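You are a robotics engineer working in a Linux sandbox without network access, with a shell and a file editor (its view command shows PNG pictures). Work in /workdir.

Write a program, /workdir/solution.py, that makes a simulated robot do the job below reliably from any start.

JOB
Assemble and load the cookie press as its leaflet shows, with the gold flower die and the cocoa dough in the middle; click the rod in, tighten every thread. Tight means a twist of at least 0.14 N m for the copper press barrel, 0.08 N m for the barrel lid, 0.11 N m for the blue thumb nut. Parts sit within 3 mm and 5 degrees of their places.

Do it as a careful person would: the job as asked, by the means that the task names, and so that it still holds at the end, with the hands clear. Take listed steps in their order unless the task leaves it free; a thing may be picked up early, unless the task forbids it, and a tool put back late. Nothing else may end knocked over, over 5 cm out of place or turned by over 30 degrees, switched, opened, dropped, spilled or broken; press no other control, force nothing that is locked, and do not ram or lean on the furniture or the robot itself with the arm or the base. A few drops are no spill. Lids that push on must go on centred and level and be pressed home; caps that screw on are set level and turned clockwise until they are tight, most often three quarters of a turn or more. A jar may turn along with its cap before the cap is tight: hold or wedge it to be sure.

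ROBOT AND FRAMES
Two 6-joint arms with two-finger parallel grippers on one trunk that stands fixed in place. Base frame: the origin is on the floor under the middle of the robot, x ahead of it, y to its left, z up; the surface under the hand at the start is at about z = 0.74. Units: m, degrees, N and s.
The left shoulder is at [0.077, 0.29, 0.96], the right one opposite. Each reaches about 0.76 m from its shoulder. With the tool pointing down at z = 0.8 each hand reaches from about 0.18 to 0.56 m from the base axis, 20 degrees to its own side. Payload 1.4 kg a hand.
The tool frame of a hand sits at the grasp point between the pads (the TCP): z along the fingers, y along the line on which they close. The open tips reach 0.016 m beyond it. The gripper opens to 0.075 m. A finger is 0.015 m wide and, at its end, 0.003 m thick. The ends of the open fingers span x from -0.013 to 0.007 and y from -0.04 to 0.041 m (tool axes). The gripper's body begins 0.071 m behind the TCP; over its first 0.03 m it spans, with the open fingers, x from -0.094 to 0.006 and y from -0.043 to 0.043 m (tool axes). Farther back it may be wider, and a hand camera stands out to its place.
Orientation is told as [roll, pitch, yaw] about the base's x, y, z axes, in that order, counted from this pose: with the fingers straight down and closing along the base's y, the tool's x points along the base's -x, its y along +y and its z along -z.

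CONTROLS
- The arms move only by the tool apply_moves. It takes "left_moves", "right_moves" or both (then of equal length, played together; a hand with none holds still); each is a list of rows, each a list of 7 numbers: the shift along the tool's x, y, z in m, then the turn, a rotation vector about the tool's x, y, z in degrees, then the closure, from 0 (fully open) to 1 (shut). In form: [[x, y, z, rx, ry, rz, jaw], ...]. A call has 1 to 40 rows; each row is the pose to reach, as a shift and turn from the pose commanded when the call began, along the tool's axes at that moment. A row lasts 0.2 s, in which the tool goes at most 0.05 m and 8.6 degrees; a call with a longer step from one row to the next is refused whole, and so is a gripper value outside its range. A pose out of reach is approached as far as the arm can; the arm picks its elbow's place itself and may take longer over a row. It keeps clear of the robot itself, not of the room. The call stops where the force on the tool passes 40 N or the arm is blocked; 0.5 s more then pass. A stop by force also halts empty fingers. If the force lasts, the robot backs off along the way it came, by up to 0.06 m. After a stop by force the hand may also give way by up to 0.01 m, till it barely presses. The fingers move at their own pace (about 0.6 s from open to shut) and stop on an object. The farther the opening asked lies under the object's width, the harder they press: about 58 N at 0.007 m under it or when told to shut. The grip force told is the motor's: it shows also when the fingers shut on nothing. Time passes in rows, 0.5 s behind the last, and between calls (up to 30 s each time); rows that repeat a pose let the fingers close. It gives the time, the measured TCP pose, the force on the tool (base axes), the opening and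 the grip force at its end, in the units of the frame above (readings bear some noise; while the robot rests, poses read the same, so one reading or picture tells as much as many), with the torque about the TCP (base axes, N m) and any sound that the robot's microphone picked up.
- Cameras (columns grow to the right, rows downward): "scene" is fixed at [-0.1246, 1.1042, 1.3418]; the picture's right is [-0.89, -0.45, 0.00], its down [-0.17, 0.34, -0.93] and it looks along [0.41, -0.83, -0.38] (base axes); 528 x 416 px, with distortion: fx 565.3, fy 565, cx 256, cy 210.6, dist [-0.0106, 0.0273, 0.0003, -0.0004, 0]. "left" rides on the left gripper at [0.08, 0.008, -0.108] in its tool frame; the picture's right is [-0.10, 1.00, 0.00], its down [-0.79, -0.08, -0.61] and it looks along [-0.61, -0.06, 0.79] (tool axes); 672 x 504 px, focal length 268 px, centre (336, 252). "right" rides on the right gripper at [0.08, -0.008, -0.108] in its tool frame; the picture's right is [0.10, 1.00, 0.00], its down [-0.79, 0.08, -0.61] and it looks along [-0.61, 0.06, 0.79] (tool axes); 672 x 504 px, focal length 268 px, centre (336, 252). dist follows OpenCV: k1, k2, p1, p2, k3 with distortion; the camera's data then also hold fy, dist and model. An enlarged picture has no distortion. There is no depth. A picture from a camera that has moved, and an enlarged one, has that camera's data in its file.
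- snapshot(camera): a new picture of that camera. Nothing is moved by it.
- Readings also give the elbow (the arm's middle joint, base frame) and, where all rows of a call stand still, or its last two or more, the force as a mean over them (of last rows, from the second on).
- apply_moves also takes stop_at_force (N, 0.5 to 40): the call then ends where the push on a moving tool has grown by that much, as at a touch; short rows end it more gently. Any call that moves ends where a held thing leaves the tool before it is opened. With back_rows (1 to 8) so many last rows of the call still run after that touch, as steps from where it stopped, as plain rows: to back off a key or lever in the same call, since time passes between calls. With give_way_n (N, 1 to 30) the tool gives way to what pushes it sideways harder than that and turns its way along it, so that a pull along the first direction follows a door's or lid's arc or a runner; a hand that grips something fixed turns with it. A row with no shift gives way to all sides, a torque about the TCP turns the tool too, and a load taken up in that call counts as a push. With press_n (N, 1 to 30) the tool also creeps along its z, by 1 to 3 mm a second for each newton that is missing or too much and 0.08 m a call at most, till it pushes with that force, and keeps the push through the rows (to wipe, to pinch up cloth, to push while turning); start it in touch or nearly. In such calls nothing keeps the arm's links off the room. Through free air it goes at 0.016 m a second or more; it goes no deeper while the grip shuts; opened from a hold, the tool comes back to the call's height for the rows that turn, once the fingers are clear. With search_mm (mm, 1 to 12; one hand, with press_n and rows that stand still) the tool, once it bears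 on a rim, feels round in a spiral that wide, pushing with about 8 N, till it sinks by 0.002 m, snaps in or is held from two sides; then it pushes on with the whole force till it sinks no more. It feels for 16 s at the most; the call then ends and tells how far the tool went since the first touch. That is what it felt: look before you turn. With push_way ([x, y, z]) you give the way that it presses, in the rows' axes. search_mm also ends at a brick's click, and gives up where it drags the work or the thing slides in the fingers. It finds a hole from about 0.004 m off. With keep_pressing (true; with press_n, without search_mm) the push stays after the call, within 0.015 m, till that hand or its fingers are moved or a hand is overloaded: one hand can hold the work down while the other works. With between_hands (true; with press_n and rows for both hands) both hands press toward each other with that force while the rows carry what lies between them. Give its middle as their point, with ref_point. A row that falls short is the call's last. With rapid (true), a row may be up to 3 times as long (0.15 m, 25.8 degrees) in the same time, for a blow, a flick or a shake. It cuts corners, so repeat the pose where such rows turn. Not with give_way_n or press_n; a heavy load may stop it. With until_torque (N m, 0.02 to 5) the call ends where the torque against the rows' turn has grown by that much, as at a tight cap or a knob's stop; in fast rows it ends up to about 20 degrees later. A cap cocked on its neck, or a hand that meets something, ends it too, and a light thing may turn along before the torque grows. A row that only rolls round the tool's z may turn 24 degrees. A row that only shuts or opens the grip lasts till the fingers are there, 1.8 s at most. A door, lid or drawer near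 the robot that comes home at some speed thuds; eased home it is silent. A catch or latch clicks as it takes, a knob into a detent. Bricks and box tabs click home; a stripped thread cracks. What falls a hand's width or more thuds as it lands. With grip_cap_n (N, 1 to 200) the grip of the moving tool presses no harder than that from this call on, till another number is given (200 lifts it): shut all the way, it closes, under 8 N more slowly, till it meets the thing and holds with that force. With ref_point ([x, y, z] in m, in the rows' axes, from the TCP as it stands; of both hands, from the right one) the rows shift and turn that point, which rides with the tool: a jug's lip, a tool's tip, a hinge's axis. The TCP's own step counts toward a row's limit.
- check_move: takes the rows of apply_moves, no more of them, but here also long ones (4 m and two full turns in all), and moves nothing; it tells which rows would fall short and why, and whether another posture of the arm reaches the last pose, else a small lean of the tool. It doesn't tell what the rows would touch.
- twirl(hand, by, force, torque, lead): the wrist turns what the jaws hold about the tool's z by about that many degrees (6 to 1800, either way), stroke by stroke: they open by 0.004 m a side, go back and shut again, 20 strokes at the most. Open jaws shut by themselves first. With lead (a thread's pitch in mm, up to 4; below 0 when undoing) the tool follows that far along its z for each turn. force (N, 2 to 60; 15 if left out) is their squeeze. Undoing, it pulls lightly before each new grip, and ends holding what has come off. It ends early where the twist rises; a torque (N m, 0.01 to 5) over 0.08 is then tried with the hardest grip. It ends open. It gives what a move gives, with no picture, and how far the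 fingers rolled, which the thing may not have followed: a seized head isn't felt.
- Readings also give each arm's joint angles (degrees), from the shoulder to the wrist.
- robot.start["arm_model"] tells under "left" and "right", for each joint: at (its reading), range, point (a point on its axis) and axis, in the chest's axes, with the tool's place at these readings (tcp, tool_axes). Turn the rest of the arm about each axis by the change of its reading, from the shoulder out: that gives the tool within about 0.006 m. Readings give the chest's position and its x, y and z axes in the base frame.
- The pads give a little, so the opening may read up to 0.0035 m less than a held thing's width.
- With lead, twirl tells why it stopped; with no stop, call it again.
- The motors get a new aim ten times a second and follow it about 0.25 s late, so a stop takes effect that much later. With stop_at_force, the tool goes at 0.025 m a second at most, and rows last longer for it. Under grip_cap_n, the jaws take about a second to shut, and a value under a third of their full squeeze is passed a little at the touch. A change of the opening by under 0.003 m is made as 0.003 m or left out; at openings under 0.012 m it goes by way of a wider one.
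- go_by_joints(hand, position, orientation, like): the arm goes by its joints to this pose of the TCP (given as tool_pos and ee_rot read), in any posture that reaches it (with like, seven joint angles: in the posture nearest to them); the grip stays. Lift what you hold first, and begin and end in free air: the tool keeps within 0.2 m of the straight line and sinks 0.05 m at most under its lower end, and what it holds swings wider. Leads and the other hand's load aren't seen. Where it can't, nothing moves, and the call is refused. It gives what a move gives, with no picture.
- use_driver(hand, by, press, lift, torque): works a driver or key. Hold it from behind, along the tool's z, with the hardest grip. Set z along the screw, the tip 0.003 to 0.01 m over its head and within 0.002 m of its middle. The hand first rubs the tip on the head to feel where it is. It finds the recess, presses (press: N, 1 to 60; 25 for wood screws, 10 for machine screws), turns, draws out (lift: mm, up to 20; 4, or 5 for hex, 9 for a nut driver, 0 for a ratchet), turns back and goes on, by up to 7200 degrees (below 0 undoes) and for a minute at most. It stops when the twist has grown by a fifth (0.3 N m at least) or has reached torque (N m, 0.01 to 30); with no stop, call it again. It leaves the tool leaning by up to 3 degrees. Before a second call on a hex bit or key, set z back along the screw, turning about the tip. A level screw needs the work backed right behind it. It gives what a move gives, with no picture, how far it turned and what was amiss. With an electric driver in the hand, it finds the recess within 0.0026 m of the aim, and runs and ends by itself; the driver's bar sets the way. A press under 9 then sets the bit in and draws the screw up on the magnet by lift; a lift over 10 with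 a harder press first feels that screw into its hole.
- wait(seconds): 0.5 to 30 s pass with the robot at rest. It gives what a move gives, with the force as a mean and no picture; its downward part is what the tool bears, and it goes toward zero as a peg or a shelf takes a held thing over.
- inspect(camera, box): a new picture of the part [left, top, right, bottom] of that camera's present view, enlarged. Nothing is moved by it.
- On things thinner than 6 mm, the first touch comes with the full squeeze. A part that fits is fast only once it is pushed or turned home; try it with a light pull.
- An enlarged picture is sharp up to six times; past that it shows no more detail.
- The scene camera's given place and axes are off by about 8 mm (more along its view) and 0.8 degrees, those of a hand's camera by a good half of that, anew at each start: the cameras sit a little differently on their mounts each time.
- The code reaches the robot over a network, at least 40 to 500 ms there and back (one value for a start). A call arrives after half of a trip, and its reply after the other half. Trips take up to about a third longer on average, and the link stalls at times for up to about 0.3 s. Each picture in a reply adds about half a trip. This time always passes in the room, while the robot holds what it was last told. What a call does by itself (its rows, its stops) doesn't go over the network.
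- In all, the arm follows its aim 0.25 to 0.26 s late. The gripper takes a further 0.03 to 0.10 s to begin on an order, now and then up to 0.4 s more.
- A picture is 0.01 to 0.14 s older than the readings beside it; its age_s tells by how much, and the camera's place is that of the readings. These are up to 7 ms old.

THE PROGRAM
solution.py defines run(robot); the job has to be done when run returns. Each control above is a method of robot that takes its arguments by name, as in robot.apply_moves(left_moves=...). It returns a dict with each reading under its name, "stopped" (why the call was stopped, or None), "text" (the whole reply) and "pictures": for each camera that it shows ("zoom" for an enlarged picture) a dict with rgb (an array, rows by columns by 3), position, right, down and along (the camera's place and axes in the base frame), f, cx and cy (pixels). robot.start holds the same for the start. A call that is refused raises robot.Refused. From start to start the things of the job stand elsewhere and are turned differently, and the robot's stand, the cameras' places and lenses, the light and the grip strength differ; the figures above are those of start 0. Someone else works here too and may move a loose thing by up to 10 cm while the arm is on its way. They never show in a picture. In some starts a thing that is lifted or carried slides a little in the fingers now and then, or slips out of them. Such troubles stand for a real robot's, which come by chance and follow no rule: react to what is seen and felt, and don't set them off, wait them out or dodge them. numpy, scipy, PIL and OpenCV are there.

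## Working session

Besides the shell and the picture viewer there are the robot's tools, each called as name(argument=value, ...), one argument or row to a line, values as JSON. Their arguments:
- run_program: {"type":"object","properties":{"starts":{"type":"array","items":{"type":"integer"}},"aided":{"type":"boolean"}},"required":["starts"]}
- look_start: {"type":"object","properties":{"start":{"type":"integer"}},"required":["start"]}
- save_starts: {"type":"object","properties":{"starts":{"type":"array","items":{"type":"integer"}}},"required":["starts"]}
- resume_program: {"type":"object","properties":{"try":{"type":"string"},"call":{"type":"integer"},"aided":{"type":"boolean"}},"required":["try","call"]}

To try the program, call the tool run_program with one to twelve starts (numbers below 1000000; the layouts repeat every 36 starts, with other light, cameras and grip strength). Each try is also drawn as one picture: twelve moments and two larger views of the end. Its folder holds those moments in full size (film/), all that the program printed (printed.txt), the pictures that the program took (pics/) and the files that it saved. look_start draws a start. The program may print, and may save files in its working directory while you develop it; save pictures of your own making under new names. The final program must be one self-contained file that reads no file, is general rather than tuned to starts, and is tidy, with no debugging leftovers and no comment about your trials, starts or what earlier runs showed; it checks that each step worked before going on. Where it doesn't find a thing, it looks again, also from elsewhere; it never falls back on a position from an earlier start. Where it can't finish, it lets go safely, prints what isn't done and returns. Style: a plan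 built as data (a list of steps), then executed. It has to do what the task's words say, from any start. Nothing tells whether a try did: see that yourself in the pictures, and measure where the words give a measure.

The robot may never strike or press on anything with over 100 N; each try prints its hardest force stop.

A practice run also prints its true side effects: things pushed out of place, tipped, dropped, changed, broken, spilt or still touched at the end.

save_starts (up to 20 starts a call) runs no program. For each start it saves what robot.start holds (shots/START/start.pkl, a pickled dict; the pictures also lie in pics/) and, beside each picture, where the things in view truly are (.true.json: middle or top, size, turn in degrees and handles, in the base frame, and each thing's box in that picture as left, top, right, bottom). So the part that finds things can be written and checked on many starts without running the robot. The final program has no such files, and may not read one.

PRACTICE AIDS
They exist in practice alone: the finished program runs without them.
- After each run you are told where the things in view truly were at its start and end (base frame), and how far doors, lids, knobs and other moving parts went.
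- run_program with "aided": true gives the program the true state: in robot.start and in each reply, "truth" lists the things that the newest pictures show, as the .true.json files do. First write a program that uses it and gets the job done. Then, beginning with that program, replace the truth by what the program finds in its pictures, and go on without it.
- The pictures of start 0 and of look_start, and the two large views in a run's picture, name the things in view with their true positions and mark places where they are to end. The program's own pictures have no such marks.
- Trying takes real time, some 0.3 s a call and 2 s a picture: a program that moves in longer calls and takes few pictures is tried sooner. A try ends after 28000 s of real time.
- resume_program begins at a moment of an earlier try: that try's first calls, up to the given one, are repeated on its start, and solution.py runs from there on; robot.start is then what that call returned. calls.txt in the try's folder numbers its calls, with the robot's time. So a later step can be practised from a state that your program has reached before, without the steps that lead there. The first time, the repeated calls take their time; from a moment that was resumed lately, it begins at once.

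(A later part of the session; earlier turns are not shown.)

```bash
cd /workdir && cat src/job.py
```

```text
# --- The job ----------------------------------------------------------------------------------------------------------

PLAN = [
    ("survey", "table"),
    ("stand", "foot"),
    ("insert", "die"),
    ("insert", "barrel"),
    ("screw", "barrel"),
    ("insert", "honey"),
    ("insert", "cocoa"),
    ("insert", "honey"),
    ("insert", "piston"),
    ("insert", "rod"),
    ("click", "rod"),
    ("insert", "lid"),
    ("screw", "lid"),
    ("inspect", "rod"),
    ("insert", "handle"),
    ("insert", "nut"),
    ("screw", "nut"),
    ("leave", "press"),
]
ATTEMPTS = 10
DOUGH_BED, DOUGH_STEP, ROD_LENGTH = 0.02, 0.0294, 0.094
# Where the hands meet to turn a die over, and the die's pose when turned over.
MEETING, DIE_OVER = np.array([0.4, 0, 0.97]), pose(0.0078 * UP, rot([math.pi, 0, 0]))
# The point of the palm that taps the rod, the jaws' opening meanwhile, its height before and how deep it is aimed.
PALM_POINT, TAP_OPENING, TAP_FROM = np.array([-0.06, 0, -0.0645]), 0.038, 0.07
TAP_DEPTHS = np.arange(0.013, 0.034, 0.0007)
# The handle's play on the square, to either side (degrees), and the twist from which the nut clamps it.
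PLAY, CLAMPED = 6.5, 0.15
# How far ahead and aside a part is aimed, one after the other, until it goes in.
AIMS = np.array([(0.3, 0), (1.2, 0), (-0.7, 0), (2, 0), (0.6, 0.8), (0.6, -0.8), (-1.5, 0)]) * 0.0013


def across(tool, ahead, aside):
    """A level shift: square to the line on which the fingers close, and along it."""
    return ahead * np.cross(tool[:3, 1], UP) + aside * tool[:3, 1]


class Job:
    """The steps of the plan. Each can be begun again after trouble."""

    def __init__(self, robot):
        self.world = World(robot)
        self.eyes, self.planner, self.hands = Eyes(self.world), Planner(self.world), Hands(self.world)
        self.worker, self.foot, self.part, self.lost, self.levels = None, None, None, None, {}
        self.holds, self.square = 0, None

    def do(self, action, name):
        """Do one step of the plan, recovering and beginning it again after trouble."""
        trouble = self.part = None
        for _ in range(ATTEMPTS):
            if self.world.heard("crash"):
                raise Trouble("something has broken")
            try:
                if trouble:
                    self.recover(trouble)
                return getattr(self, action)(name)
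            except (Trouble, self.world.robot.Refused) as error:
                print(f"{action} {name}: {error}")
                trouble = error
        raise trouble

    def loose(self, name):
        """The part of that name that is still to be put into the press."""
        unused = (thing for thing in self.world.things if thing.name == name and thing not in self.world.pressed)
        self.part = self.part or next(unused)
        return self.part

    def survey(self, _):
        """Look over the table with both hands' cameras; again from other postures if something is missing."""
        pictures = []
        for arm in self.world.arms:
            at_start = self.world.robot.start["pictures"][arm.side]
            if arm.mount is arm.told_mount and not arm.find_mount(arm.adopt(at_start)):
                arm.find_mount(arm.picture())
        for arm in self.world.arms[::-1]:
            pictures += self.eyes.look_round(arm, SURVEY[arm.side])
        missing = self.eyes.take_stock(pictures)
        if missing:
            for arm in self.world.arms[::-1]:
                pictures += self.eyes.look_round(arm, np.array(SURVEY[arm.side]) + [10, -3, 6, -6, 0, -20])
            missing = self.eyes.take_stock(pictures)
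        if missing:
            raise Trouble("not found: " + ", ".join(missing))

    def carrier(self, thing):
        return next((arm for arm in self.world.arms if arm.held is thing), None)

    def put_aside(self, thing, move):
        if not np.isfinite(move.cost):
            self.make_room(thing)
            raise Lost(thing, "where a hand can get at it")
        self.hands.take(thing, move)
        self.hands.set_down(move.arm, move.end)

    def make_room(self, thing):
        """Clear away a loose part that is too near a thing for a hand to get at it."""
        for other in self.world.loose_round(thing, 0.04):
            move = self.planner.way_off(other, self.worker)
            if np.isfinite(move.cost):
                return self.put_aside(other, move)
        if thing.name == "die":
            self.draw_out(thing)

    def stand(self, name):
        """Put the foot where one hand can work from above and the other reach in from the side."""
        world, planner = self.world, self.planner
        self.foot, world.pressed = world.named(name), []
        self.worker, in_the_way = planner.choose_site()
        for thing in in_the_way:
            self.put_aside(thing, planner.way_off(thing, self.worker))
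        if np.linalg.norm((self.foot.T[:3, 3] - planner.site)[:2]) > 0.012:
            ends = planner.each_arm(planner.handling, self.foot, pose(planner.site))
            move = planner.best_move(self.foot, planner.each_arm(planner.handling, self.foot, self.foot.T), ends)
            if not np.isfinite(move.cost):
                self.put_aside(self.foot, planner.detour(self.foot, self.worker, ends))
                move = planner.best_move(self.foot, planner.each_arm(planner.handling, self.foot, self.foot.T), ends)
            self.put_aside(self.foot, move)
        world.pressed = [self.foot]

    def entries(self, thing):
        """Poses in which a part can go into the press.

        The handle has to fit the square, and leave the rod free to be held."""
        entry = pose(apply(self.foot.T, PARTS[thing.name].entry * UP))
        if thing.name != "handle":
            return entry @ TURNS
        yaws = azimuth(self.world.named("rod").T[:3, 0]) + np.arange(0, 360, 90)
        costs = self.planner.hold(self.worker, self.foot.T[:3, 3], yaws)[0]
        return spun(entry, yaws[costs <= costs.min() + 1])

    def fetch(self, thing):
        """Take a part in a grasp in which it can go into the press, by way of a free spot if that is easier."""
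        planner = self.planner
        ends = planner.each_arm(planner.fitting, thing, self.entries(thing))
        for last in (False, True):
            move = planner.best_move(thing, planner.each_arm(planner.handling, thing, thing.T), ends)
            direct = last or move.cost < 7 or thing.name == "rod"
            aside = Move(np.inf) if direct else planner.detour(thing, self.worker, ends)
            if np.isfinite(move.cost) and move.cost <= aside.cost:
                return self.hands.take(thing, move)
            self.put_aside(thing, aside)

    def turn_over(self, giver):
        """Pass a die that is held upside down to the other hand, which takes it from the other face."""
        die, taker, part, planner = giver.held, self.world.other(giver), PARTS["die"], self.planner
        facing = spun(pose(MEETING), (-40, -20, 0, 20, 40)) @ pose(axes=rot([-giver.sign * math.pi / 2, 0, 0]))
        poses = np.vstack(facing[:, None] @ TURNS)
        grasps = spun(DIE_OVER, (90, -90))[:, None] @ part.grasps
        down = np.min([planner.handling(taker, die, lie)[0] for lie in planner.lies(die, self.worker)], 0)
        costs = (planner.awkwardness(giver, poses @ inv(die.grip), 0, part.width) + 3 * down[:, None]
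                 + planner.awkwardness(taker, poses @ grasps[:, :, None], 0, part.opening))
        if not np.isfinite(costs.min()):
            raise Trouble("the die cannot be turned over as it is held")
        way, lean, turn = np.unravel_index(costs.argmin(), costs.shape)
        self.hands.approach(giver, poses[turn] @ inv(die.grip), 0)
        self.hands.feel(giver)
        self.hands.take_over(taker, grasps[way, lean])
        die.grip = die.grip @ DIE_OVER

    def line_up(self, arm, thing):
        """Look at the press past the held part. Gives the part's poses at its entry and where it is let go."""
        world, hands, part = self.world, self.hands, PARTS[thing.name]
        ends = self.entries(thing)
        over = max(world.top() - ends[0, 2, 3], 0) + 0.008
        tools = ends @ inv(thing.grip)
        costs = self.planner.awkwardness(arm, tools, over, arm.width, [thing] + world.pressed)
        ahead, aside, higher = part.view
        views = np.array([[shifted(tool, (over + up * higher) * UP + across(tool, ahead, side * aside))
                           for up in (1, 0) for side in (1, -1)] for tool in tools])
        looking = self.planner.awkwardness(arm, views, 0, arm.width, [thing] + world.pressed)
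        costs = costs[:, None] + 0.3 * looking + [0, 0, 2, 2]
        if not np.isfinite(costs.min()):
            raise Trouble(f"the {thing.name} cannot be put in as it is held")
        best = np.unravel_index(costs.argmin(), costs.shape)
        hands.approach(arm, views[best], 0)
        hands.feel(arm)
        if thing.name in ("die", "lid", "handle", "nut") and fingertips(inv(thing.grip)) < part.tip - 0.0045:
            raise Trouble(f"the {thing.name} sits too deep in the fingers")
        hands.spot(arm, self.foot, least=0.3)
        axes, target = ends[best[0], :3, :3], self.foot
        if thing.name in ("rod", "lid", "handle", "nut"):
            target = world.named("piston" if thing.name == "rod" else "rod")
            hands.spot(arm, target, LEANING, 0.25)
        if thing.name == "handle":
            self.read_square(arm, target)
            axes = rot(UP * wrap(angle_about(UP, axes[:, 0], target.T[:3, 0]), math.pi / 2)) @ axes
        level = apply(inv(target.T), self.foot.T[:3, 3])[2]
        entry = pose(apply(target.T, (level + max(part.entry, 0.21 * (thing.name == "lid"))) * UP), axes)
        entry[2, 3] = self.foot.T[2, 3] + part.entry
        base = self.foot if thing.name == "lid" else target
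        x, y, _ = apply(base.T, (part.release[0] + (base is target) * level) * UP)
        end = pose([x, y, self.foot.T[2, 3] + part.release[0]], axes)
        arm.slide(shifted(entry, over * UP) @ inv(thing.grip), speed=0.012)
        return entry, end

    def read_square(self, arm, rod):
        """Measure how the square on the rod is turned."""
        picture = self.hands.close_up(arm, Thing("square", rod.T, [SQUARE]), 0.012)
        spread = [0.0003] * 3 + [0.002, 0.002, 0.2]
        fits = [self.world.find(picture, rod, spread, guess=rod.T @ turn, count=1, only=[SQUARE]) for turn in TURNS[:6]]
        fit = max(filter(None, fits), key=lambda fit: fit.support, default=None)
        if fit:
            rod.T = pose(rod.T[:3, 3], fit.T[:3, :3])

    def insert(self, name):
        """Put a part into the press."""
        world, hands, part = self.world, self.hands, PARTS[name]
        thing = self.loose(name)
        if thing in world.pressed:
            return
        if not self.carrier(thing):
            self.fetch(thing)
        arm = self.carrier(thing)
        if name == "die" and hands.upside_down(arm):
            self.turn_over(arm)
            raise Trouble("the die lay upside down and has to be taken anew")
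        for ahead, aside in AIMS:
            end = self.offer(arm, -ahead if name == "nut" else ahead, aside)
            if self.entered(arm):
                break
            hands.rise(arm, world.top() + 0.008 - world.pose_of(thing)[2, 3])
        else:
            raise Trouble(f"the {name} does not go in")
        hands.let_go(arm, 0.03 if name == "piston" else min(part.opening + 0.006, 0.075))
        thing.T = pose([*end[:2, 3], self.foot.T[2, 3] + self.rest_height(thing)], end[:3, :3])
        lowest = apply(arm.tool, [0, 0, 0.016])[2]
        hands.rise(arm, max(world.top(), thing.corners()[:, 2].max()) + 0.012 - lowest)
        if not self.seated(thing, arm):
            raise Lost(thing, "in its place")

    def offer(self, arm, ahead, aside):
        """Centre the held part over the press by sight, a little ahead and aside, and lower it. Gives its goal."""
        hands, thing = self.hands, arm.held
        entry, end = self.line_up(arm, thing)
        shift = across(arm.tool, ahead, aside)
        hands.bring(arm, shifted(entry, shift + 0.003 * UP))
        for _ in range(3):
            shift += hands.sight(arm)
            miss = (self.world.pose_of(thing) - shifted(entry, shift))[:3, 3]
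            if np.linalg.norm(miss * [1, 1, 0.3]) < 0.0008:
                break
            hands.bring(arm, shifted(entry, shift), 0.0006)
        step = 0.002 if thing.name in ("rod", "handle", "nut") else 0.003
        hands.lower(arm, shifted(entry, shift), shifted(end, shift), step)
        return end

    def entered(self, arm):
        """Whether the held part is far enough in to be let go.

        The foot's mouth is shallow, so there it has to look centred too. Dough that meets the rim swings unfelt."""
        name, shallow = arm.held.name, arm.held.name in ("die", "barrel")
        if shallow:
            self.hands.sight(arm)
        elif PARTS[name].force is None:
            self.hands.feel(arm)
            if tilt(self.world.pose_of(arm.held)) > 8:
                raise Trouble("the dough has caught on the barrel's rim")
        at = (self.world.pose_of(arm.held) - self.foot.T)[:3, 3]
        if at[2] < PARTS[name].release[1] and not (shallow and np.linalg.norm(at[:2]) > 0.002):
            return True
        return name in THREADS and self.caught(arm)

    def seated(self, thing, arm=None):
        return self.in_place(thing, arm) or thing.name == "die" and self.prod(thing)

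    def point_at(self, point, ignore):
        """Bring the shut fingers of a hand over a point. Gives the arm, and its pose with their tips there."""
        tools = np.vstack(pose(point) @ TURNS @ top_grasps(0, (0, 20, 34))[:, None])
        costs = np.array(self.planner.each_arm(self.planner.awkwardness, tools, 0.03, 0, ignore))
        if not np.isfinite(costs.min()):
            raise Trouble("neither hand can reach the die")
        which, best = np.unravel_index(costs.argmin(), costs.shape)
        self.hands.approach(self.world.arms[which], tools[best], 0.035, 0.001)
        return self.world.arms[which], tools[best]

    def draw_out(self, die):
        """Pull, with a fingertip in it, a die that lies too close to something to be taken."""
        place = np.r_[die.middle()[:2], TABLE + 0.008]
        arm, tool = self.point_at(place, [die, self.world.named("die holder")])
        way = self.planner.free_way(arm, die, 0.045)
        arm.slide(tool, speed=0.003)
        arm.slide(shifted(tool, way - 0.004 * UP), speed=0.004)
        self.hands.rise(arm, 0.04)

    def prod(self, die):
        """Push down, with the shut fingers, a die that hangs aslant in the foot. Tells whether it is in place then."""
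        hands = self.hands
        arm, tool = self.point_at(apply(self.foot.T, PARTS["die"].rest * UP), [die, self.foot])
        tool = shifted(tool, -self.foot.T[:3, 3])
        hands.spot(arm, self.foot, least=0.3)
        arm.slide(shifted(tool, self.foot.T[:3, 3] + 0.022 * UP), within=0.0015)
        arm.slide(shifted(tool, self.foot.T[:3, 3]), speed=0.003)
        hands.rise(arm, 0.03)
        return self.in_place(die)

    def caught(self, arm):
        """Lift a little to see if the held part's thread has taken, so that the press comes along; then set it back."""
        world, hands, foot = self.world, self.hands, self.foot
        low, before = world.pose_of(arm.held), arm.tool
        hands.rise(arm, 0.012)
        lifted = arm.tool
        if arm.held.name == "barrel":
            arm.slide(shifted(lifted, self.planner.free_way(arm, foot, 0.028)))
        picture = hands.close_up(arm, foot, 0.02)
        guesses = foot.T, arm.tool @ inv(before) @ foot.T
        fits = [hands.find_press(picture, T, NEARBY * [0.8, 0.8, 0.6, 3, 3, 1]) for T in guesses]
        left, carried = [fit.merit if fit else 0 for fit in fits]
        arm.slide(lifted)
        if carried < max(left, 0.3):
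            return False
        hands.lower(arm, world.pose_of(arm.held), shifted(low, -0.005 * UP), 0.003)
        return True

    def rest_height(self, thing):
        doughs = sum(PARTS[other.name].force is None for other in self.world.pressed)
        return PARTS[thing.name].rest or DOUGH_BED + DOUGH_STEP * doughs

    def peer(self, aside, turn):
        """Bring the working hand's camera over the press, at a distance from its axis."""
        arm, axis = self.worker, self.foot.T[:3, 3] * [1, 1, 0]
        yaws = azimuth(axis - arm.base) + turn + np.arange(-30, 31, 15)
        height = (self.world.top() + 0.035) * UP
        tools = np.array([pose(axis + (0.08 - aside) * heading(yaw) + height, hand_axes(yaw, -lean))
                          for yaw in yaws for lean in (0, 15, 30)])
        costs = self.planner.awkwardness(arm, tools, 0, 0.075)
        if np.isfinite(costs.min()):
            self.hands.approach(arm, tools[costs.argmin()], 0, 0.075)
        return arm

    def in_place(self, thing, arm=None):
        """Look, if need be from several sides, whether a part lies where it should in the press.

        If so, it counts as a part of the press from now on."""
        world, brittle, before = self.world, PARTS[thing.name].force is None, thing.T
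        world.pressed.append(thing)
        height = self.rest_height(thing) - DOUGH_STEP * brittle
        thing.T = upright(before, apply(self.foot.T, height * UP))
        views = [(0.012, 0), (0.012, 60), (0.012, -60)] if brittle else [(0.07, 0), (0.07, 70), (0.05, -70)]
        for view in ([None] if arm and not brittle else []) + views:
            eye = self.peer(*view) if view else arm
            try:
                self.hands.spot(eye, self.foot, least=0.3)
                self.hands.spot(eye, thing, PERCHED, 0.5 if brittle else 0.35)
            except Lost:
                continue
            at = inv(self.foot.T) @ thing.T
            play, lean = (0.008, 9) if brittle else (0.0045, 4.5)
            if abs(at[2, 3] - height) < play and np.linalg.norm(at[:2, 3]) < 0.004 and tilt(at) < lean:
                return True
        world.pressed.remove(thing)
        return False

    def click(self, name):
        """Tap the rod home with the palm, a little deeper each time; a lasting push would crush the dough."""
        world, hands, arm = self.world, self.hands, self.worker
        rod = world.named(name)
        if not world.heard("snap"):
            tools = pose(apply(rod.T, ROD_LENGTH * UP)) @ TURNS @ pose(axes=FINGERS_DOWN) @ pose(-PALM_POINT)
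            costs = self.planner.awkwardness(arm, tools, TAP_FROM, TAP_OPENING, world.pressed)
            if not np.isfinite(costs.min()):
                raise Trouble("the hand cannot get over the rod")
            hands.approach(arm, tools[costs.argmin()], TAP_FROM, TAP_OPENING)
            hands.spot(arm, self.foot, least=0.3)
            hands.spot(arm, rod, PERCHED, 0.3)
            x, y, _ = apply(rod.T, ROD_LENGTH * UP)
            touch = pose([x, y, self.foot.T[2, 3] + PARTS[name].rest + ROD_LENGTH], tools[costs.argmin(), :3, :3])
            arm.slide(shifted(touch, TAP_FROM * UP) @ pose(-PALM_POINT), within=0.0015, point=PALM_POINT, rise=1)
            arm.relax()
            over = arm.chain.forward(arm.aim + arm.offsets)
            for depth in TAP_DEPTHS:
                arm.flick(shifted(over, -(TAP_FROM + depth) * UP))
                if arm.stopped or world.heard("snap") or world.heard("crash"):
                    break
            hands.rise(arm, max(touch[2, 3] + TAP_FROM - apply(arm.tool, PALM_POINT)[2], 0))
        if not world.heard("snap"):
            raise Trouble("the rod did not click")
        rod.T = shifted(rod.T, -0.002 * UP)

    def inspect(self, name):
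        """See how the square on the rod is turned, so that the handle can be taken to match."""
        arm, rod = self.peer(0.07, 0), self.world.named(name)
        self.hands.spot(arm, self.foot, least=0.3)
        self.hands.spot(arm, rod, LEANING, 0.25)
        self.read_square(arm, rod)

    def centre(self, handle, yaw):
        """Turn the handle to a yaw and leave it in the middle of its play: the rod follows only at the play's ends."""
        hands, arm, opening = self.hands, self.worker, PARTS["handle"].opening
        turn, grasp = wrap(yaw - azimuth(handle.T[:3, 0]), 180), pose([-0.042, 0, 0]) @ top_grasps(0, [0])[0]
        tools = spun(handle.T, (0, 180))[:, None] @ spun(np.eye(4), (0, turn - 14, turn + 11)) @ grasp
        costs = self.planner.awkwardness(arm, tools, 0.045, opening, self.world.pressed).sum(1)
        if not np.isfinite(costs.min()):
            raise Trouble("the hand cannot get over the handle")
        grasp = inv(handle.T) @ tools[costs.argmin(), 0]
        hands.approach(arm, handle.T @ grasp, 0.045, opening)
        hands.spot(arm, self.foot, least=0.3)
        hands.lead(arm, handle, yaw)
        arm.slide(handle.T @ grasp, within=0.0015, point=PAD)
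        arm.set_jaw(PARTS["handle"].width + 0.004)
        for past in (-PLAY - 2, PLAY, 0):
            hands.push_round(arm, handle, yaw + past)
        arm.set_jaw(opening + 0.01)
        hands.rise(arm, 0.045)

    def watch(self, twist):
        """Until the nut clamps it, the handle must not come round against the fingers, which would set it askew."""
        if twist > CLAMPED:
            self.square = None
        if self.square is not None and self.hands.lead(self.worker, self.world.named("handle"), self.square) > 11:
            raise Trouble("the rod slips in the fingers")

    def hold_rod(self):
        """Take hold of the rod under the handle with the other hand, so that it cannot turn with the nut.

        Should the rod slip as the nut gets tight, the handle comes round against the fingers and stops it."""
        world, hands, holder = self.world, self.hands, self.world.other(self.worker)
        handle = world.named("handle")
        (cost,), (tool,) = self.planner.hold(self.worker, self.foot.T[:3, 3], [azimuth(handle.T[:3, 0])])
        if not np.isfinite(cost):
            raise Trouble("the other hand cannot reach the rod")
        self.holds += 1
        self.square = azimuth(tool[:3, 1]) if self.holds < 5 else None
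        hold = shifted(tool, -self.foot.T[:3, 3])
        if self.square is not None:
            self.centre(handle, self.square)
        hands.approach(holder, tool @ pose([0, 0, -HOLD_WAY]), 0, PARTS["rod"].opening)
        for back, spread in ((0.025, 1.3 * ON_TABLE), (0, NEARBY)):
            hands.spot(holder, self.foot, spread, 0.3)
            holder.slide(shifted(hold, self.foot.T[:3, 3]) @ pose([0, 0, -back]), within=0.001 + back / 10, point=PAD)
        holder.anchored = True
        hands.shut(holder, world.named("rod"), FULL_GRIP)
        return holder.q

    def release_rod(self):
        holder = self.world.other(self.worker)
        if holder.anchored:
            holder.set_jaw(PARTS["rod"].opening)
            holder.slide(holder.tool @ pose([0, 0, -HOLD_WAY]))
            holder.anchored = False

    def screw(self, name):
        """Run a part down its thread stroke by stroke and tighten it, pushing so that the foot cannot turn along."""
        world, hands, arm = self.world, self.hands, self.worker
        thing, part, thread = world.named(name), PARTS[name], THREADS[name]
        other = self.hold_rod() if name == "nut" else None
        yaws = self.planner.sweep(arm, thing, thing.T[:3, 3], other)
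        if len(yaws) < 8:
            raise Trouble(f"there is no room to turn the {name}")
        grasps = spun(np.eye(4), yaws) @ thread.grasp
        tools = pose(thing.T[:3, 3] + 0.026 * UP) @ grasps
        best = self.planner.awkwardness(arm, tools, 0, part.opening, world.pressed).argmin()
        above, grasp = tools[best], grasps[best]
        hands.approach(arm, above, 0, part.opening)
        self.levels.setdefault(name, self.level(arm, thing))
        arm.slide(pose(thing.T[:3, 3]) @ grasp)
        self.tighten(arm, thing, yaws)
        hands.rise(arm, above[2, 3] - arm.tool[2, 3])
        arm.slide(above, speed=0.02)
        self.release_rod()
        if self.levels[name] - self.level(arm, thing) < part.rest - thread.seat - 0.0025:
            raise Trouble(f"the {name} is not screwed home")
        thing.T = self.foot.T @ pose(thread.seat * UP)
        if name != "nut":
            self.foot.body.append((thing.body[0][0], pose(thread.seat * UP)))
            world.things.remove(thing)
            world.pressed.remove(thing)

    def tighten(self, arm, thing, yaws):
        """Turn in long strokes within a range of yaws, then in short steps until the twist is that of its thread."""
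        hands, thread = self.hands, THREADS[thing.name]
        sweep, stiff, tight = yaws[0] - yaws[-1], False, False
        while not tight:
            left = 360 * thread.turns - 40 - thing.screwed
            if left < -400:
                raise Trouble(f"the {thing.name} does not get tight")
            freely = left > 20 and not stiff
            stroke = min(left if freely else 70, sweep)
            grip = hands.turn_to(arm, thing, yaws[0] - (sweep - stroke) / 2)
            if freely:
                angles = np.linspace(0, stroke, int(stroke / (45 if thread.push else 110)) + 2)[1:]
                stiff = hands.twist(arm, thing, grip, angles, thread.push, 0.6 * thread.twist) is not None
            else:
                angles = np.arange(5, stroke + 1, 5)
                twist = hands.twist(arm, thing, grip, angles, 1.3 * thread.push, thread.twist, self.watch)
                stiff, tight = False, twist is not None and twist > thread.twist
            arm.set_jaw(PARTS[thing.name].opening)

    def level(self, arm, thing):
        """Measure how high a part sits on the press."""
        self.hands.spot(arm, self.foot, least=0.3)
        self.hands.spot(arm, thing, PERCHED, 0.3)
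        return (inv(self.foot.T) @ thing.T)[2, 3]

    def leave(self, _):
        for arm in self.world.arms:
            self.world.park(arm)

    def recover(self, trouble):
        """Get the hands clear, look for what is lost, and put down what is held, to be taken anew."""
        world, hands = self.world, self.hands
        lost = self.lost = trouble.thing if isinstance(trouble, Lost) else self.lost
        for arm in sorted(world.arms, key=lambda arm: arm.anchored):
            if arm.anchored:
                self.release_rod()
                continue
            if arm.held and not hands.holds(arm):
                lost = self.lost = arm.held
                hands.let_go(arm, PARTS[lost.name].opening)
                lost.T = shifted(lost.T, (TABLE - lost.corners()[:, 2].min()) * UP)
            elif not arm.held and arm.jaw > 0.99:
                arm.set_jaw(min(arm.width + 0.016, 0.075))
            load = arm.held.corners(world.pose_of(arm.held))[:, 2] if arm.held else []
            low = min([apply(arm.tool, [0, 0, 0.016])[2], *load])
            near = world.pressed and np.linalg.norm((arm.tool - self.foot.T)[:2, 3]) < 0.07
            if low < (world.top() + 0.008 if near else TABLE + 0.05):
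                hands.rise(arm, (world.top() + 0.012 if near else TABLE + 0.055) - low)
        for arm in world.arms:
            if arm.held is lost is not None:
                self.release_unseen(arm)
        if lost:
            self.find_again(lost)
            self.lost = None
        for arm in world.arms:
            if arm.held and arm.held.name != "rod":
                self.put_back(arm)

    def release_unseen(self, arm):
        """Open the fingers on a part that no longer shows between them, low over a free spot in case it is there."""
        thing, last = arm.held, self.world.pose_of(arm.held)
        try:
            self.put_back(arm)
        except Lost:
            thing.T = shifted(last, (TABLE - last[2, 3]) * UP)
        if arm.held:
            self.hands.let_go(arm, PARTS[thing.name].opening)

    def put_back(self, arm):
        """Put the held part down on a free spot, if the hand can reach one."""
        thing = arm.held
        lies = np.array([T @ turn for T in self.planner.lies(thing, self.worker) for turn in TURNS])
        if not len(lies):
            return
        tools = lies @ inv(thing.grip)
        lifts = overhang(tools)
        tools[:, 2, 3] += lifts
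        costs = self.planner.awkwardness(arm, tools, PARTS[thing.name].rise, opening_for(thing)) + 500 * lifts
        if np.isfinite(costs.min()):
            self.hands.set_down(arm, lies[costs.argmin()])

    def find_again(self, thing):
        """Look for a part that was moved or has fallen; it may have fallen into its place."""
        world = self.world
        if thing in world.pressed:
            self.eyes.look_for(self.foot)
        elif thing is self.part and world.on_press(thing.middle(), 0.07) and self.seated(thing):
            return
        elif thing.name == "rod":
            holder = world.named("rod holder")
            if self.eyes.look_for(holder):
                thing.T = shifted(holder.T, 0.008 * UP)
        elif not self.eyes.look_for(thing) and not world.on_press(thing.middle()):
            raise Lost(thing, "to be seen anywhere")

    def give_up(self):
        """Leave nothing in the hands, and the hands clear."""
        self.lost = None
        for step in (lambda: self.recover(Trouble()), lambda: self.leave(None)):
            try:
                step()
            except Exception as error:
                print(f"while letting go: {error}")


def run(robot):
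    """Carry out the plan; where a step cannot be done, let go and tell what is left."""
    job = Job(robot)
    for count, (action, name) in enumerate(PLAN):
        try:
            job.do(action, name)
        except Exception as error:
            job.give_up()
            print(f"Stopped: {error}. Not done: " + ", ".join(" ".join(step) for step in PLAN[count:]))
            return
    print("The cookie press is assembled and loaded.")
```

```bash
cd /workdir && cat runs/130_start204/calls.txt | cut -c1-200 | head -120; ls runs/130_start204 runs/130_start204/pics | head -100; cat dv.py; cat t151.py
```

```text
1 3.6 s apply_moves
2 11.6 s apply_moves
3 12.1 s snapshot
4 14.8 s apply_moves
5 15.3 s snapshot
6 20.6 s apply_moves
7 21.1 s snapshot
8 24.3 s apply_moves
9 24.8 s snapshot
10 29.1 s apply_moves
11 29.6 s snapshot
12 32.5 s apply_moves
13 33.0 s snapshot
14 35.5 s apply_moves
15 36.0 s snapshot
16 39.3 s apply_moves
17 39.8 s snapshot
18 43.9 s apply_moves
19 44.4 s snapshot
20 47.9 s apply_moves
21 48.4 s snapshot
22 56.0 s apply_moves
23 56.5 s snapshot
24 60.2 s apply_moves
25 60.7 s snapshot
26 69.1 s apply_moves
27 76.3 s apply_moves
28 76.8 s snapshot
29 81.5 s apply_moves
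30 82.0 s snapshot
31 89.0 s apply_moves
32 89.5 s snapshot
33 92.4 s apply_moves
34 92.9 s snapshot
35 96.2 s apply_moves
36 96.7 s snapshot
37 101.2 s apply_moves
38 101.7 s snapshot
39 104.6 s apply_moves
40 105.1 s snapshot
41 108.3 s apply_moves
42 108.8 s snapshot
43 113.1 s apply_moves
44 113.6 s snapshot
45 117.3 s apply_moves
46 117.8 s snapshot
47 126.3 s apply_moves
48 126.8 s snapshot
49 131.5 s apply_moves
50 132.0 s snapshot
51 160.2 s apply_moves
52 160.7 s inspect
53 163.7 s apply_moves
54 164.2 s inspect
55 165.8 s apply_moves
56 168.0 s apply_moves
57 170.0 s apply_moves
58 170.5 s inspect
59 174.5 s apply_moves
60 175.7 s apply_moves
61 177.7 s apply_moves
62 179.0 s go_by_joints
63 184.4 s apply_moves
64 184.9 s snapshot
65 193.6 s apply_moves
66 194.1 s snapshot
67 197.5 s apply_moves
68 198.0 s snapshot
69 206.5 s apply_moves
70 207.0 s snapshot
71 215.4 s apply_moves
72 215.9 s inspect
73 216.8 s inspect
74 220.8 s apply_moves
75 221.3 s snapshot
76 230.0 s apply_moves
77 230.5 s snapshot
78 234.0 s apply_moves
79 234.5 s snapshot
80 242.8 s apply_moves
81 243.3 s snapshot
82 251.8 s apply_moves
83 252.3 s inspect
84 253.1 s inspect
85 257.1 s apply_moves
86 257.6 s snapshot
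87 266.3 s apply_moves
88 266.8 s snapshot
89 270.2 s apply_moves
90 270.7 s snapshot
91 279.0 s apply_moves
92 279.5 s snapshot
93 287.9 s apply_moves
94 288.4 s inspect
95 289.3 s inspect
96 293.5 s apply_moves
97 294.0 s snapshot
98 302.7 s apply_moves
99 303.2 s snapshot
100 306.9 s apply_moves
101 307.4 s snapshot
102 315.6 s apply_moves
103 316.1 s snapshot
104 324.3 s apply_moves
105 324.8 s inspect
106 325.7 s inspect
107 327.9 s apply_moves
108 331.1 s apply_moves
109 331.6 s snapshot
110 340.3 s apply_moves
111 340.8 s snapshot
112 344.3 s apply_moves
113 344.8 s snapshot
114 353.1 s apply_moves
115 353.6 s snapshot
116 362.0 s apply_moves
117 362.5 s inspect
118 363.3 s inspect
119 367.3 s apply_moves
120 367.8 s snapshot
runs/130_start204:
calls.txt
film
film.png
pics
printed.txt
solution.py

runs/130_start204/pics:
000_left.json
000_left.png
000_right.json
000_right.png
000_scene.json
000_scene.png
004_right.json
004_right.png
006_right.json
006_right.png
009_right.json
009_right.png
011_right.json
011_right.png
014_right.json
014_right.png
016_right.json
016_right.png
019_right.json
019_right.png
021_right.json
021_right.png
024_right.json
024_right.png
026_right.json
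026_right.png
029_right.json
029_right.png
031_right.json
031_right.png
036_left.json
036_left.png
039_left.json
039_left.png
042_left.json
042_left.png
044_left.json
044_left.png
047_left.json
047_left.png
049_left.json
049_left.png
052_left.json
052_left.png
055_left.json
055_left.png
057_left.json
057_left.png
060_left.json
060_left.png
063_left.json
063_left.png
065_left.json
065_left.png
068_zoom.json
068_zoom.png
070_zoom.json
070_zoom.png
075_zoom.json
075_zoom.png
082_left.json
082_left.png
085_left.json
085_left.png
087_left.json
087_left.png
090_left.json
090_left.png
092_zoom.json
092_zoom.png
093_zoom.json
093_zoom.png
096_left.json
096_left.png
098_left.json
098_left.png
101_left.json
101_left.png
103_left.json
103_left.png
106_zoom.json
106_zoom.png
107_zoom.json
107_zoom.png
109_left.json
109_left.png
112_left.json
112_left.png
114_left.json
114_left.png
116_left.json
import sys,json,pickle,glob,os,time
_S=os.environ.get('SRC','src')
for _m in open(f'/workdir/{_S}/ORDER').read().split(): exec(compile(open(f'/workdir/{_S}/{_m}.py').read(),f'/workdir/{_S}/{_m}.py','exec'))
_s=open('/workdir/exp/dev.py').read(); exec(_s[_s.index('NAMES ='):_s.index('def tell_truth')]); exec(_s[_s.index('def draw'):_s.index('_find =')])
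from PIL import Image
np.set_printoptions(precision=2,suppress=True,linewidth=200)
def picdata(f):
    d=json.load(open(f[:-4]+'.json')); d['rgb']=np.array(Image.open(f).convert('RGB')); return d
def loadpic(f):
    d=picdata(f); p=Picture(d); p.T=camera_pose(d); p.name=f
    return p
def loadlog(run):
    L=[]; f=open(run+'/log.pkl','rb')
    while True:
        try: L.append(pickle.load(f))
        except EOFError: return L
class Fake:
    def __init__(s,run):
        s.L=loadlog(run); s.start=dict(s.L[0][3]); s.start['pictures']={h:picdata(f'{run}/pics/000_{h}.png') for h in ('left','right')}
def savemont(imgs,out='v/a.png',cols=3,scale=1):
    if scale!=1: imgs=[cv2.resize(i,None,fx=scale,fy=scale,interpolation=cv2.INTER_AREA) for i in imgs]
    h=max(i.shape[0] for i in imgs); w=max(i.shape[1] for i in imgs); rows=(len(imgs)+cols-1)//cols
    M=np.zeros((h*rows,w*cols,3),np.uint8)
    for k,i in enumerate(imgs): M[(k//cols)*h:(k//cols)*h+i.shape[0],(k%cols)*w:(k%cols)*w+i.shape[1]]=i
    Image.fromarray(M).save(out)
class Loader(pickle.Unpickler):
    def persistent_load(self, p):
        return None if p[0] in('robot','none') else PARTS[p[1]] if p[0] == 'part' else globals()[p[1]]
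def loadstate(f):
    job=Loader(open(f,'rb')).load()[1]; job.__dict__.setdefault('lost', None); job.world.__dict__.setdefault('shunned', []); return job
def picfiles(run,L):
    fs=sorted([f for f in glob.glob(run+'/pics/*.png') if not os.path.basename(f).startswith('000')],key=lambda f:int(os.path.basename(f).split('_')[0]))
    return dict(zip([x[0] for x in L if x[1] in('inspect','snapshot')],fs))
from dv import *
# handle and nut fitted in the pictures of 129_195, in the told camera frame
def fitnut(p,guess):
    return locate(p,[(NUT,np.eye(4))],inv(p.T)@guess,inv(p.T)@pose(guess[:3,3]),[.008,.008,.006,.02,.02,.004],count=6)
def fith(p,guess,spread,nut,count=1):
    return locate(p,[(HANDLE,np.eye(4))],inv(p.T)@guess,inv(p.T)@pose(guess[:3,3]+.006*UP),spread,[(NUT,inv(p.T)@nut)],count=count)
p=loadpic('runs/129_start195/pics/960_zoom.png')
n=fitnut(p,pose([.339,.171,.74+.2035])); N=p.T@n.T; print('nut',n.support,N[:3,3]*1000)
g=shifted(N,-.0125*UP)
fs=[fith(p,spun(pose(g[:3,3]),[y])[0],[.003,.003,.003,.02,.02,.1],N,3) for y in range(0,180,8)]
b=max(filter(None,fs),key=lambda f:f.support); H=p.T@b.T; print('handle',b.support,H[:3,3]*1000,azimuth(H[:3,0]),tilt(H))
H=upright(H,H[:3,3])
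for d in ([0,0,0],[2,0,0],[0,2,0],[0,0,2],[3,3,0],[-3,-3,0],[3,-3,0],[0,0,4],[0,0,-4],[2,2,3],[-2,-2,-3],[4,4,0],[-4,-4,0]):
    fs=[fith(p,T,SWUNG,N) for T in spun(shifted(H,np.array(d)/1000),range(-18,19,6))]
    print(d,max([f.support for f in fs if f],default=0))
# where the box was aimed
f=p.f; z=f/267.6; print('box centre px',336+(336-p.centre[0]-.5)/z,252+(252-p.centre[1]-.5)/z,'size',672/z)
c=apply(H,HANDLE.corners); c=c+.01*unit(c-c.mean(0)); s=apply(inv(p.T),c); px=267.6*s[:,:2]/s[:,2:]+[336,252]; print('true centre',(px.min(0)+px.max(0))/2,np.ptp(px,axis=0), 'mm per px',s[:,2].mean()/267.6*1000)
print('--- yaw and offset')
for d in ([-3,-3.7,0],[-3.5,-4.3,0],[-4,-5,0],[-4,-5,-1],[-2,-2.5,-2],[-2,-2.5,0]):
    out=[]
    for y0 in (-3,-1.5,0,1.5,3):
        fs=[fith(p,T,SWUNG,N) for T in spun(shifted(H,np.array(d)/1000),y0+np.arange(-18,19,6))]
        out.append(max([f.support for f in fs if f],default=0))
    print(d,np.round(out,2))
print('--- from the nut', (g[:3,3]-H[:3,3])*1000)
out=[]
for y0 in (-3,-1.5,0,1.5,3):
    fs=[fith(p,T,SWUNG,N) for T in spun(pose(g[:3,3],H[:3,:3]),y0+np.arange(-18,19,6))]
    out.append(max([f.support for f in fs if f],default=0))
print(np.round(out,2))
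print('=== staged')
for d in ([-3,-3.7,0],[-4,-5,0],[-4,-5,-1],[3,4,2]):
    for y0 in (-3,1.5,41):
        t0=time.time()
        for turns,count in ((range(-18, 19, 6), 1), (range(-21, 22, 2), 3), (range(-90, 90, 3), 2)):
            fs=[fith(p,T,SWUNG,N,count) for T in spun(shifted(H,np.array(d)/1000),y0+np.array(turns))]
            b=max(filter(None,fs),key=lambda f:f.support)
            if b.support>.5: break
        print(d,y0,count,'sup %.2f yaw err %.1f  %.1f s'%(b.support,wrap(azimuth((p.T@b.T)[:3,0])-azimuth(H[:3,0]),180),time.time()-t0))
w=World.__new__(World); a=Thing('foot',pose([.3,.2,.74],rot([.01,0,1.]))); r=Thing('handle',a.T@pose([0,0,.19],rot([0,0,.5]))); w.pressed=[a,r]
old=r.T; T=pose([.31,.2,.741],rot([0,.01,0])@a.T[:3,:3]); want=T@inv(a.T)@old; w.move(a,T); print('same as before for a shift and lean',np.abs(r.T-want).max())
old=r.T; w.move(a,T@pose(axes=rot([0,0,.7]))); print('unchanged by a turn',np.abs(r.T-old).max())
```

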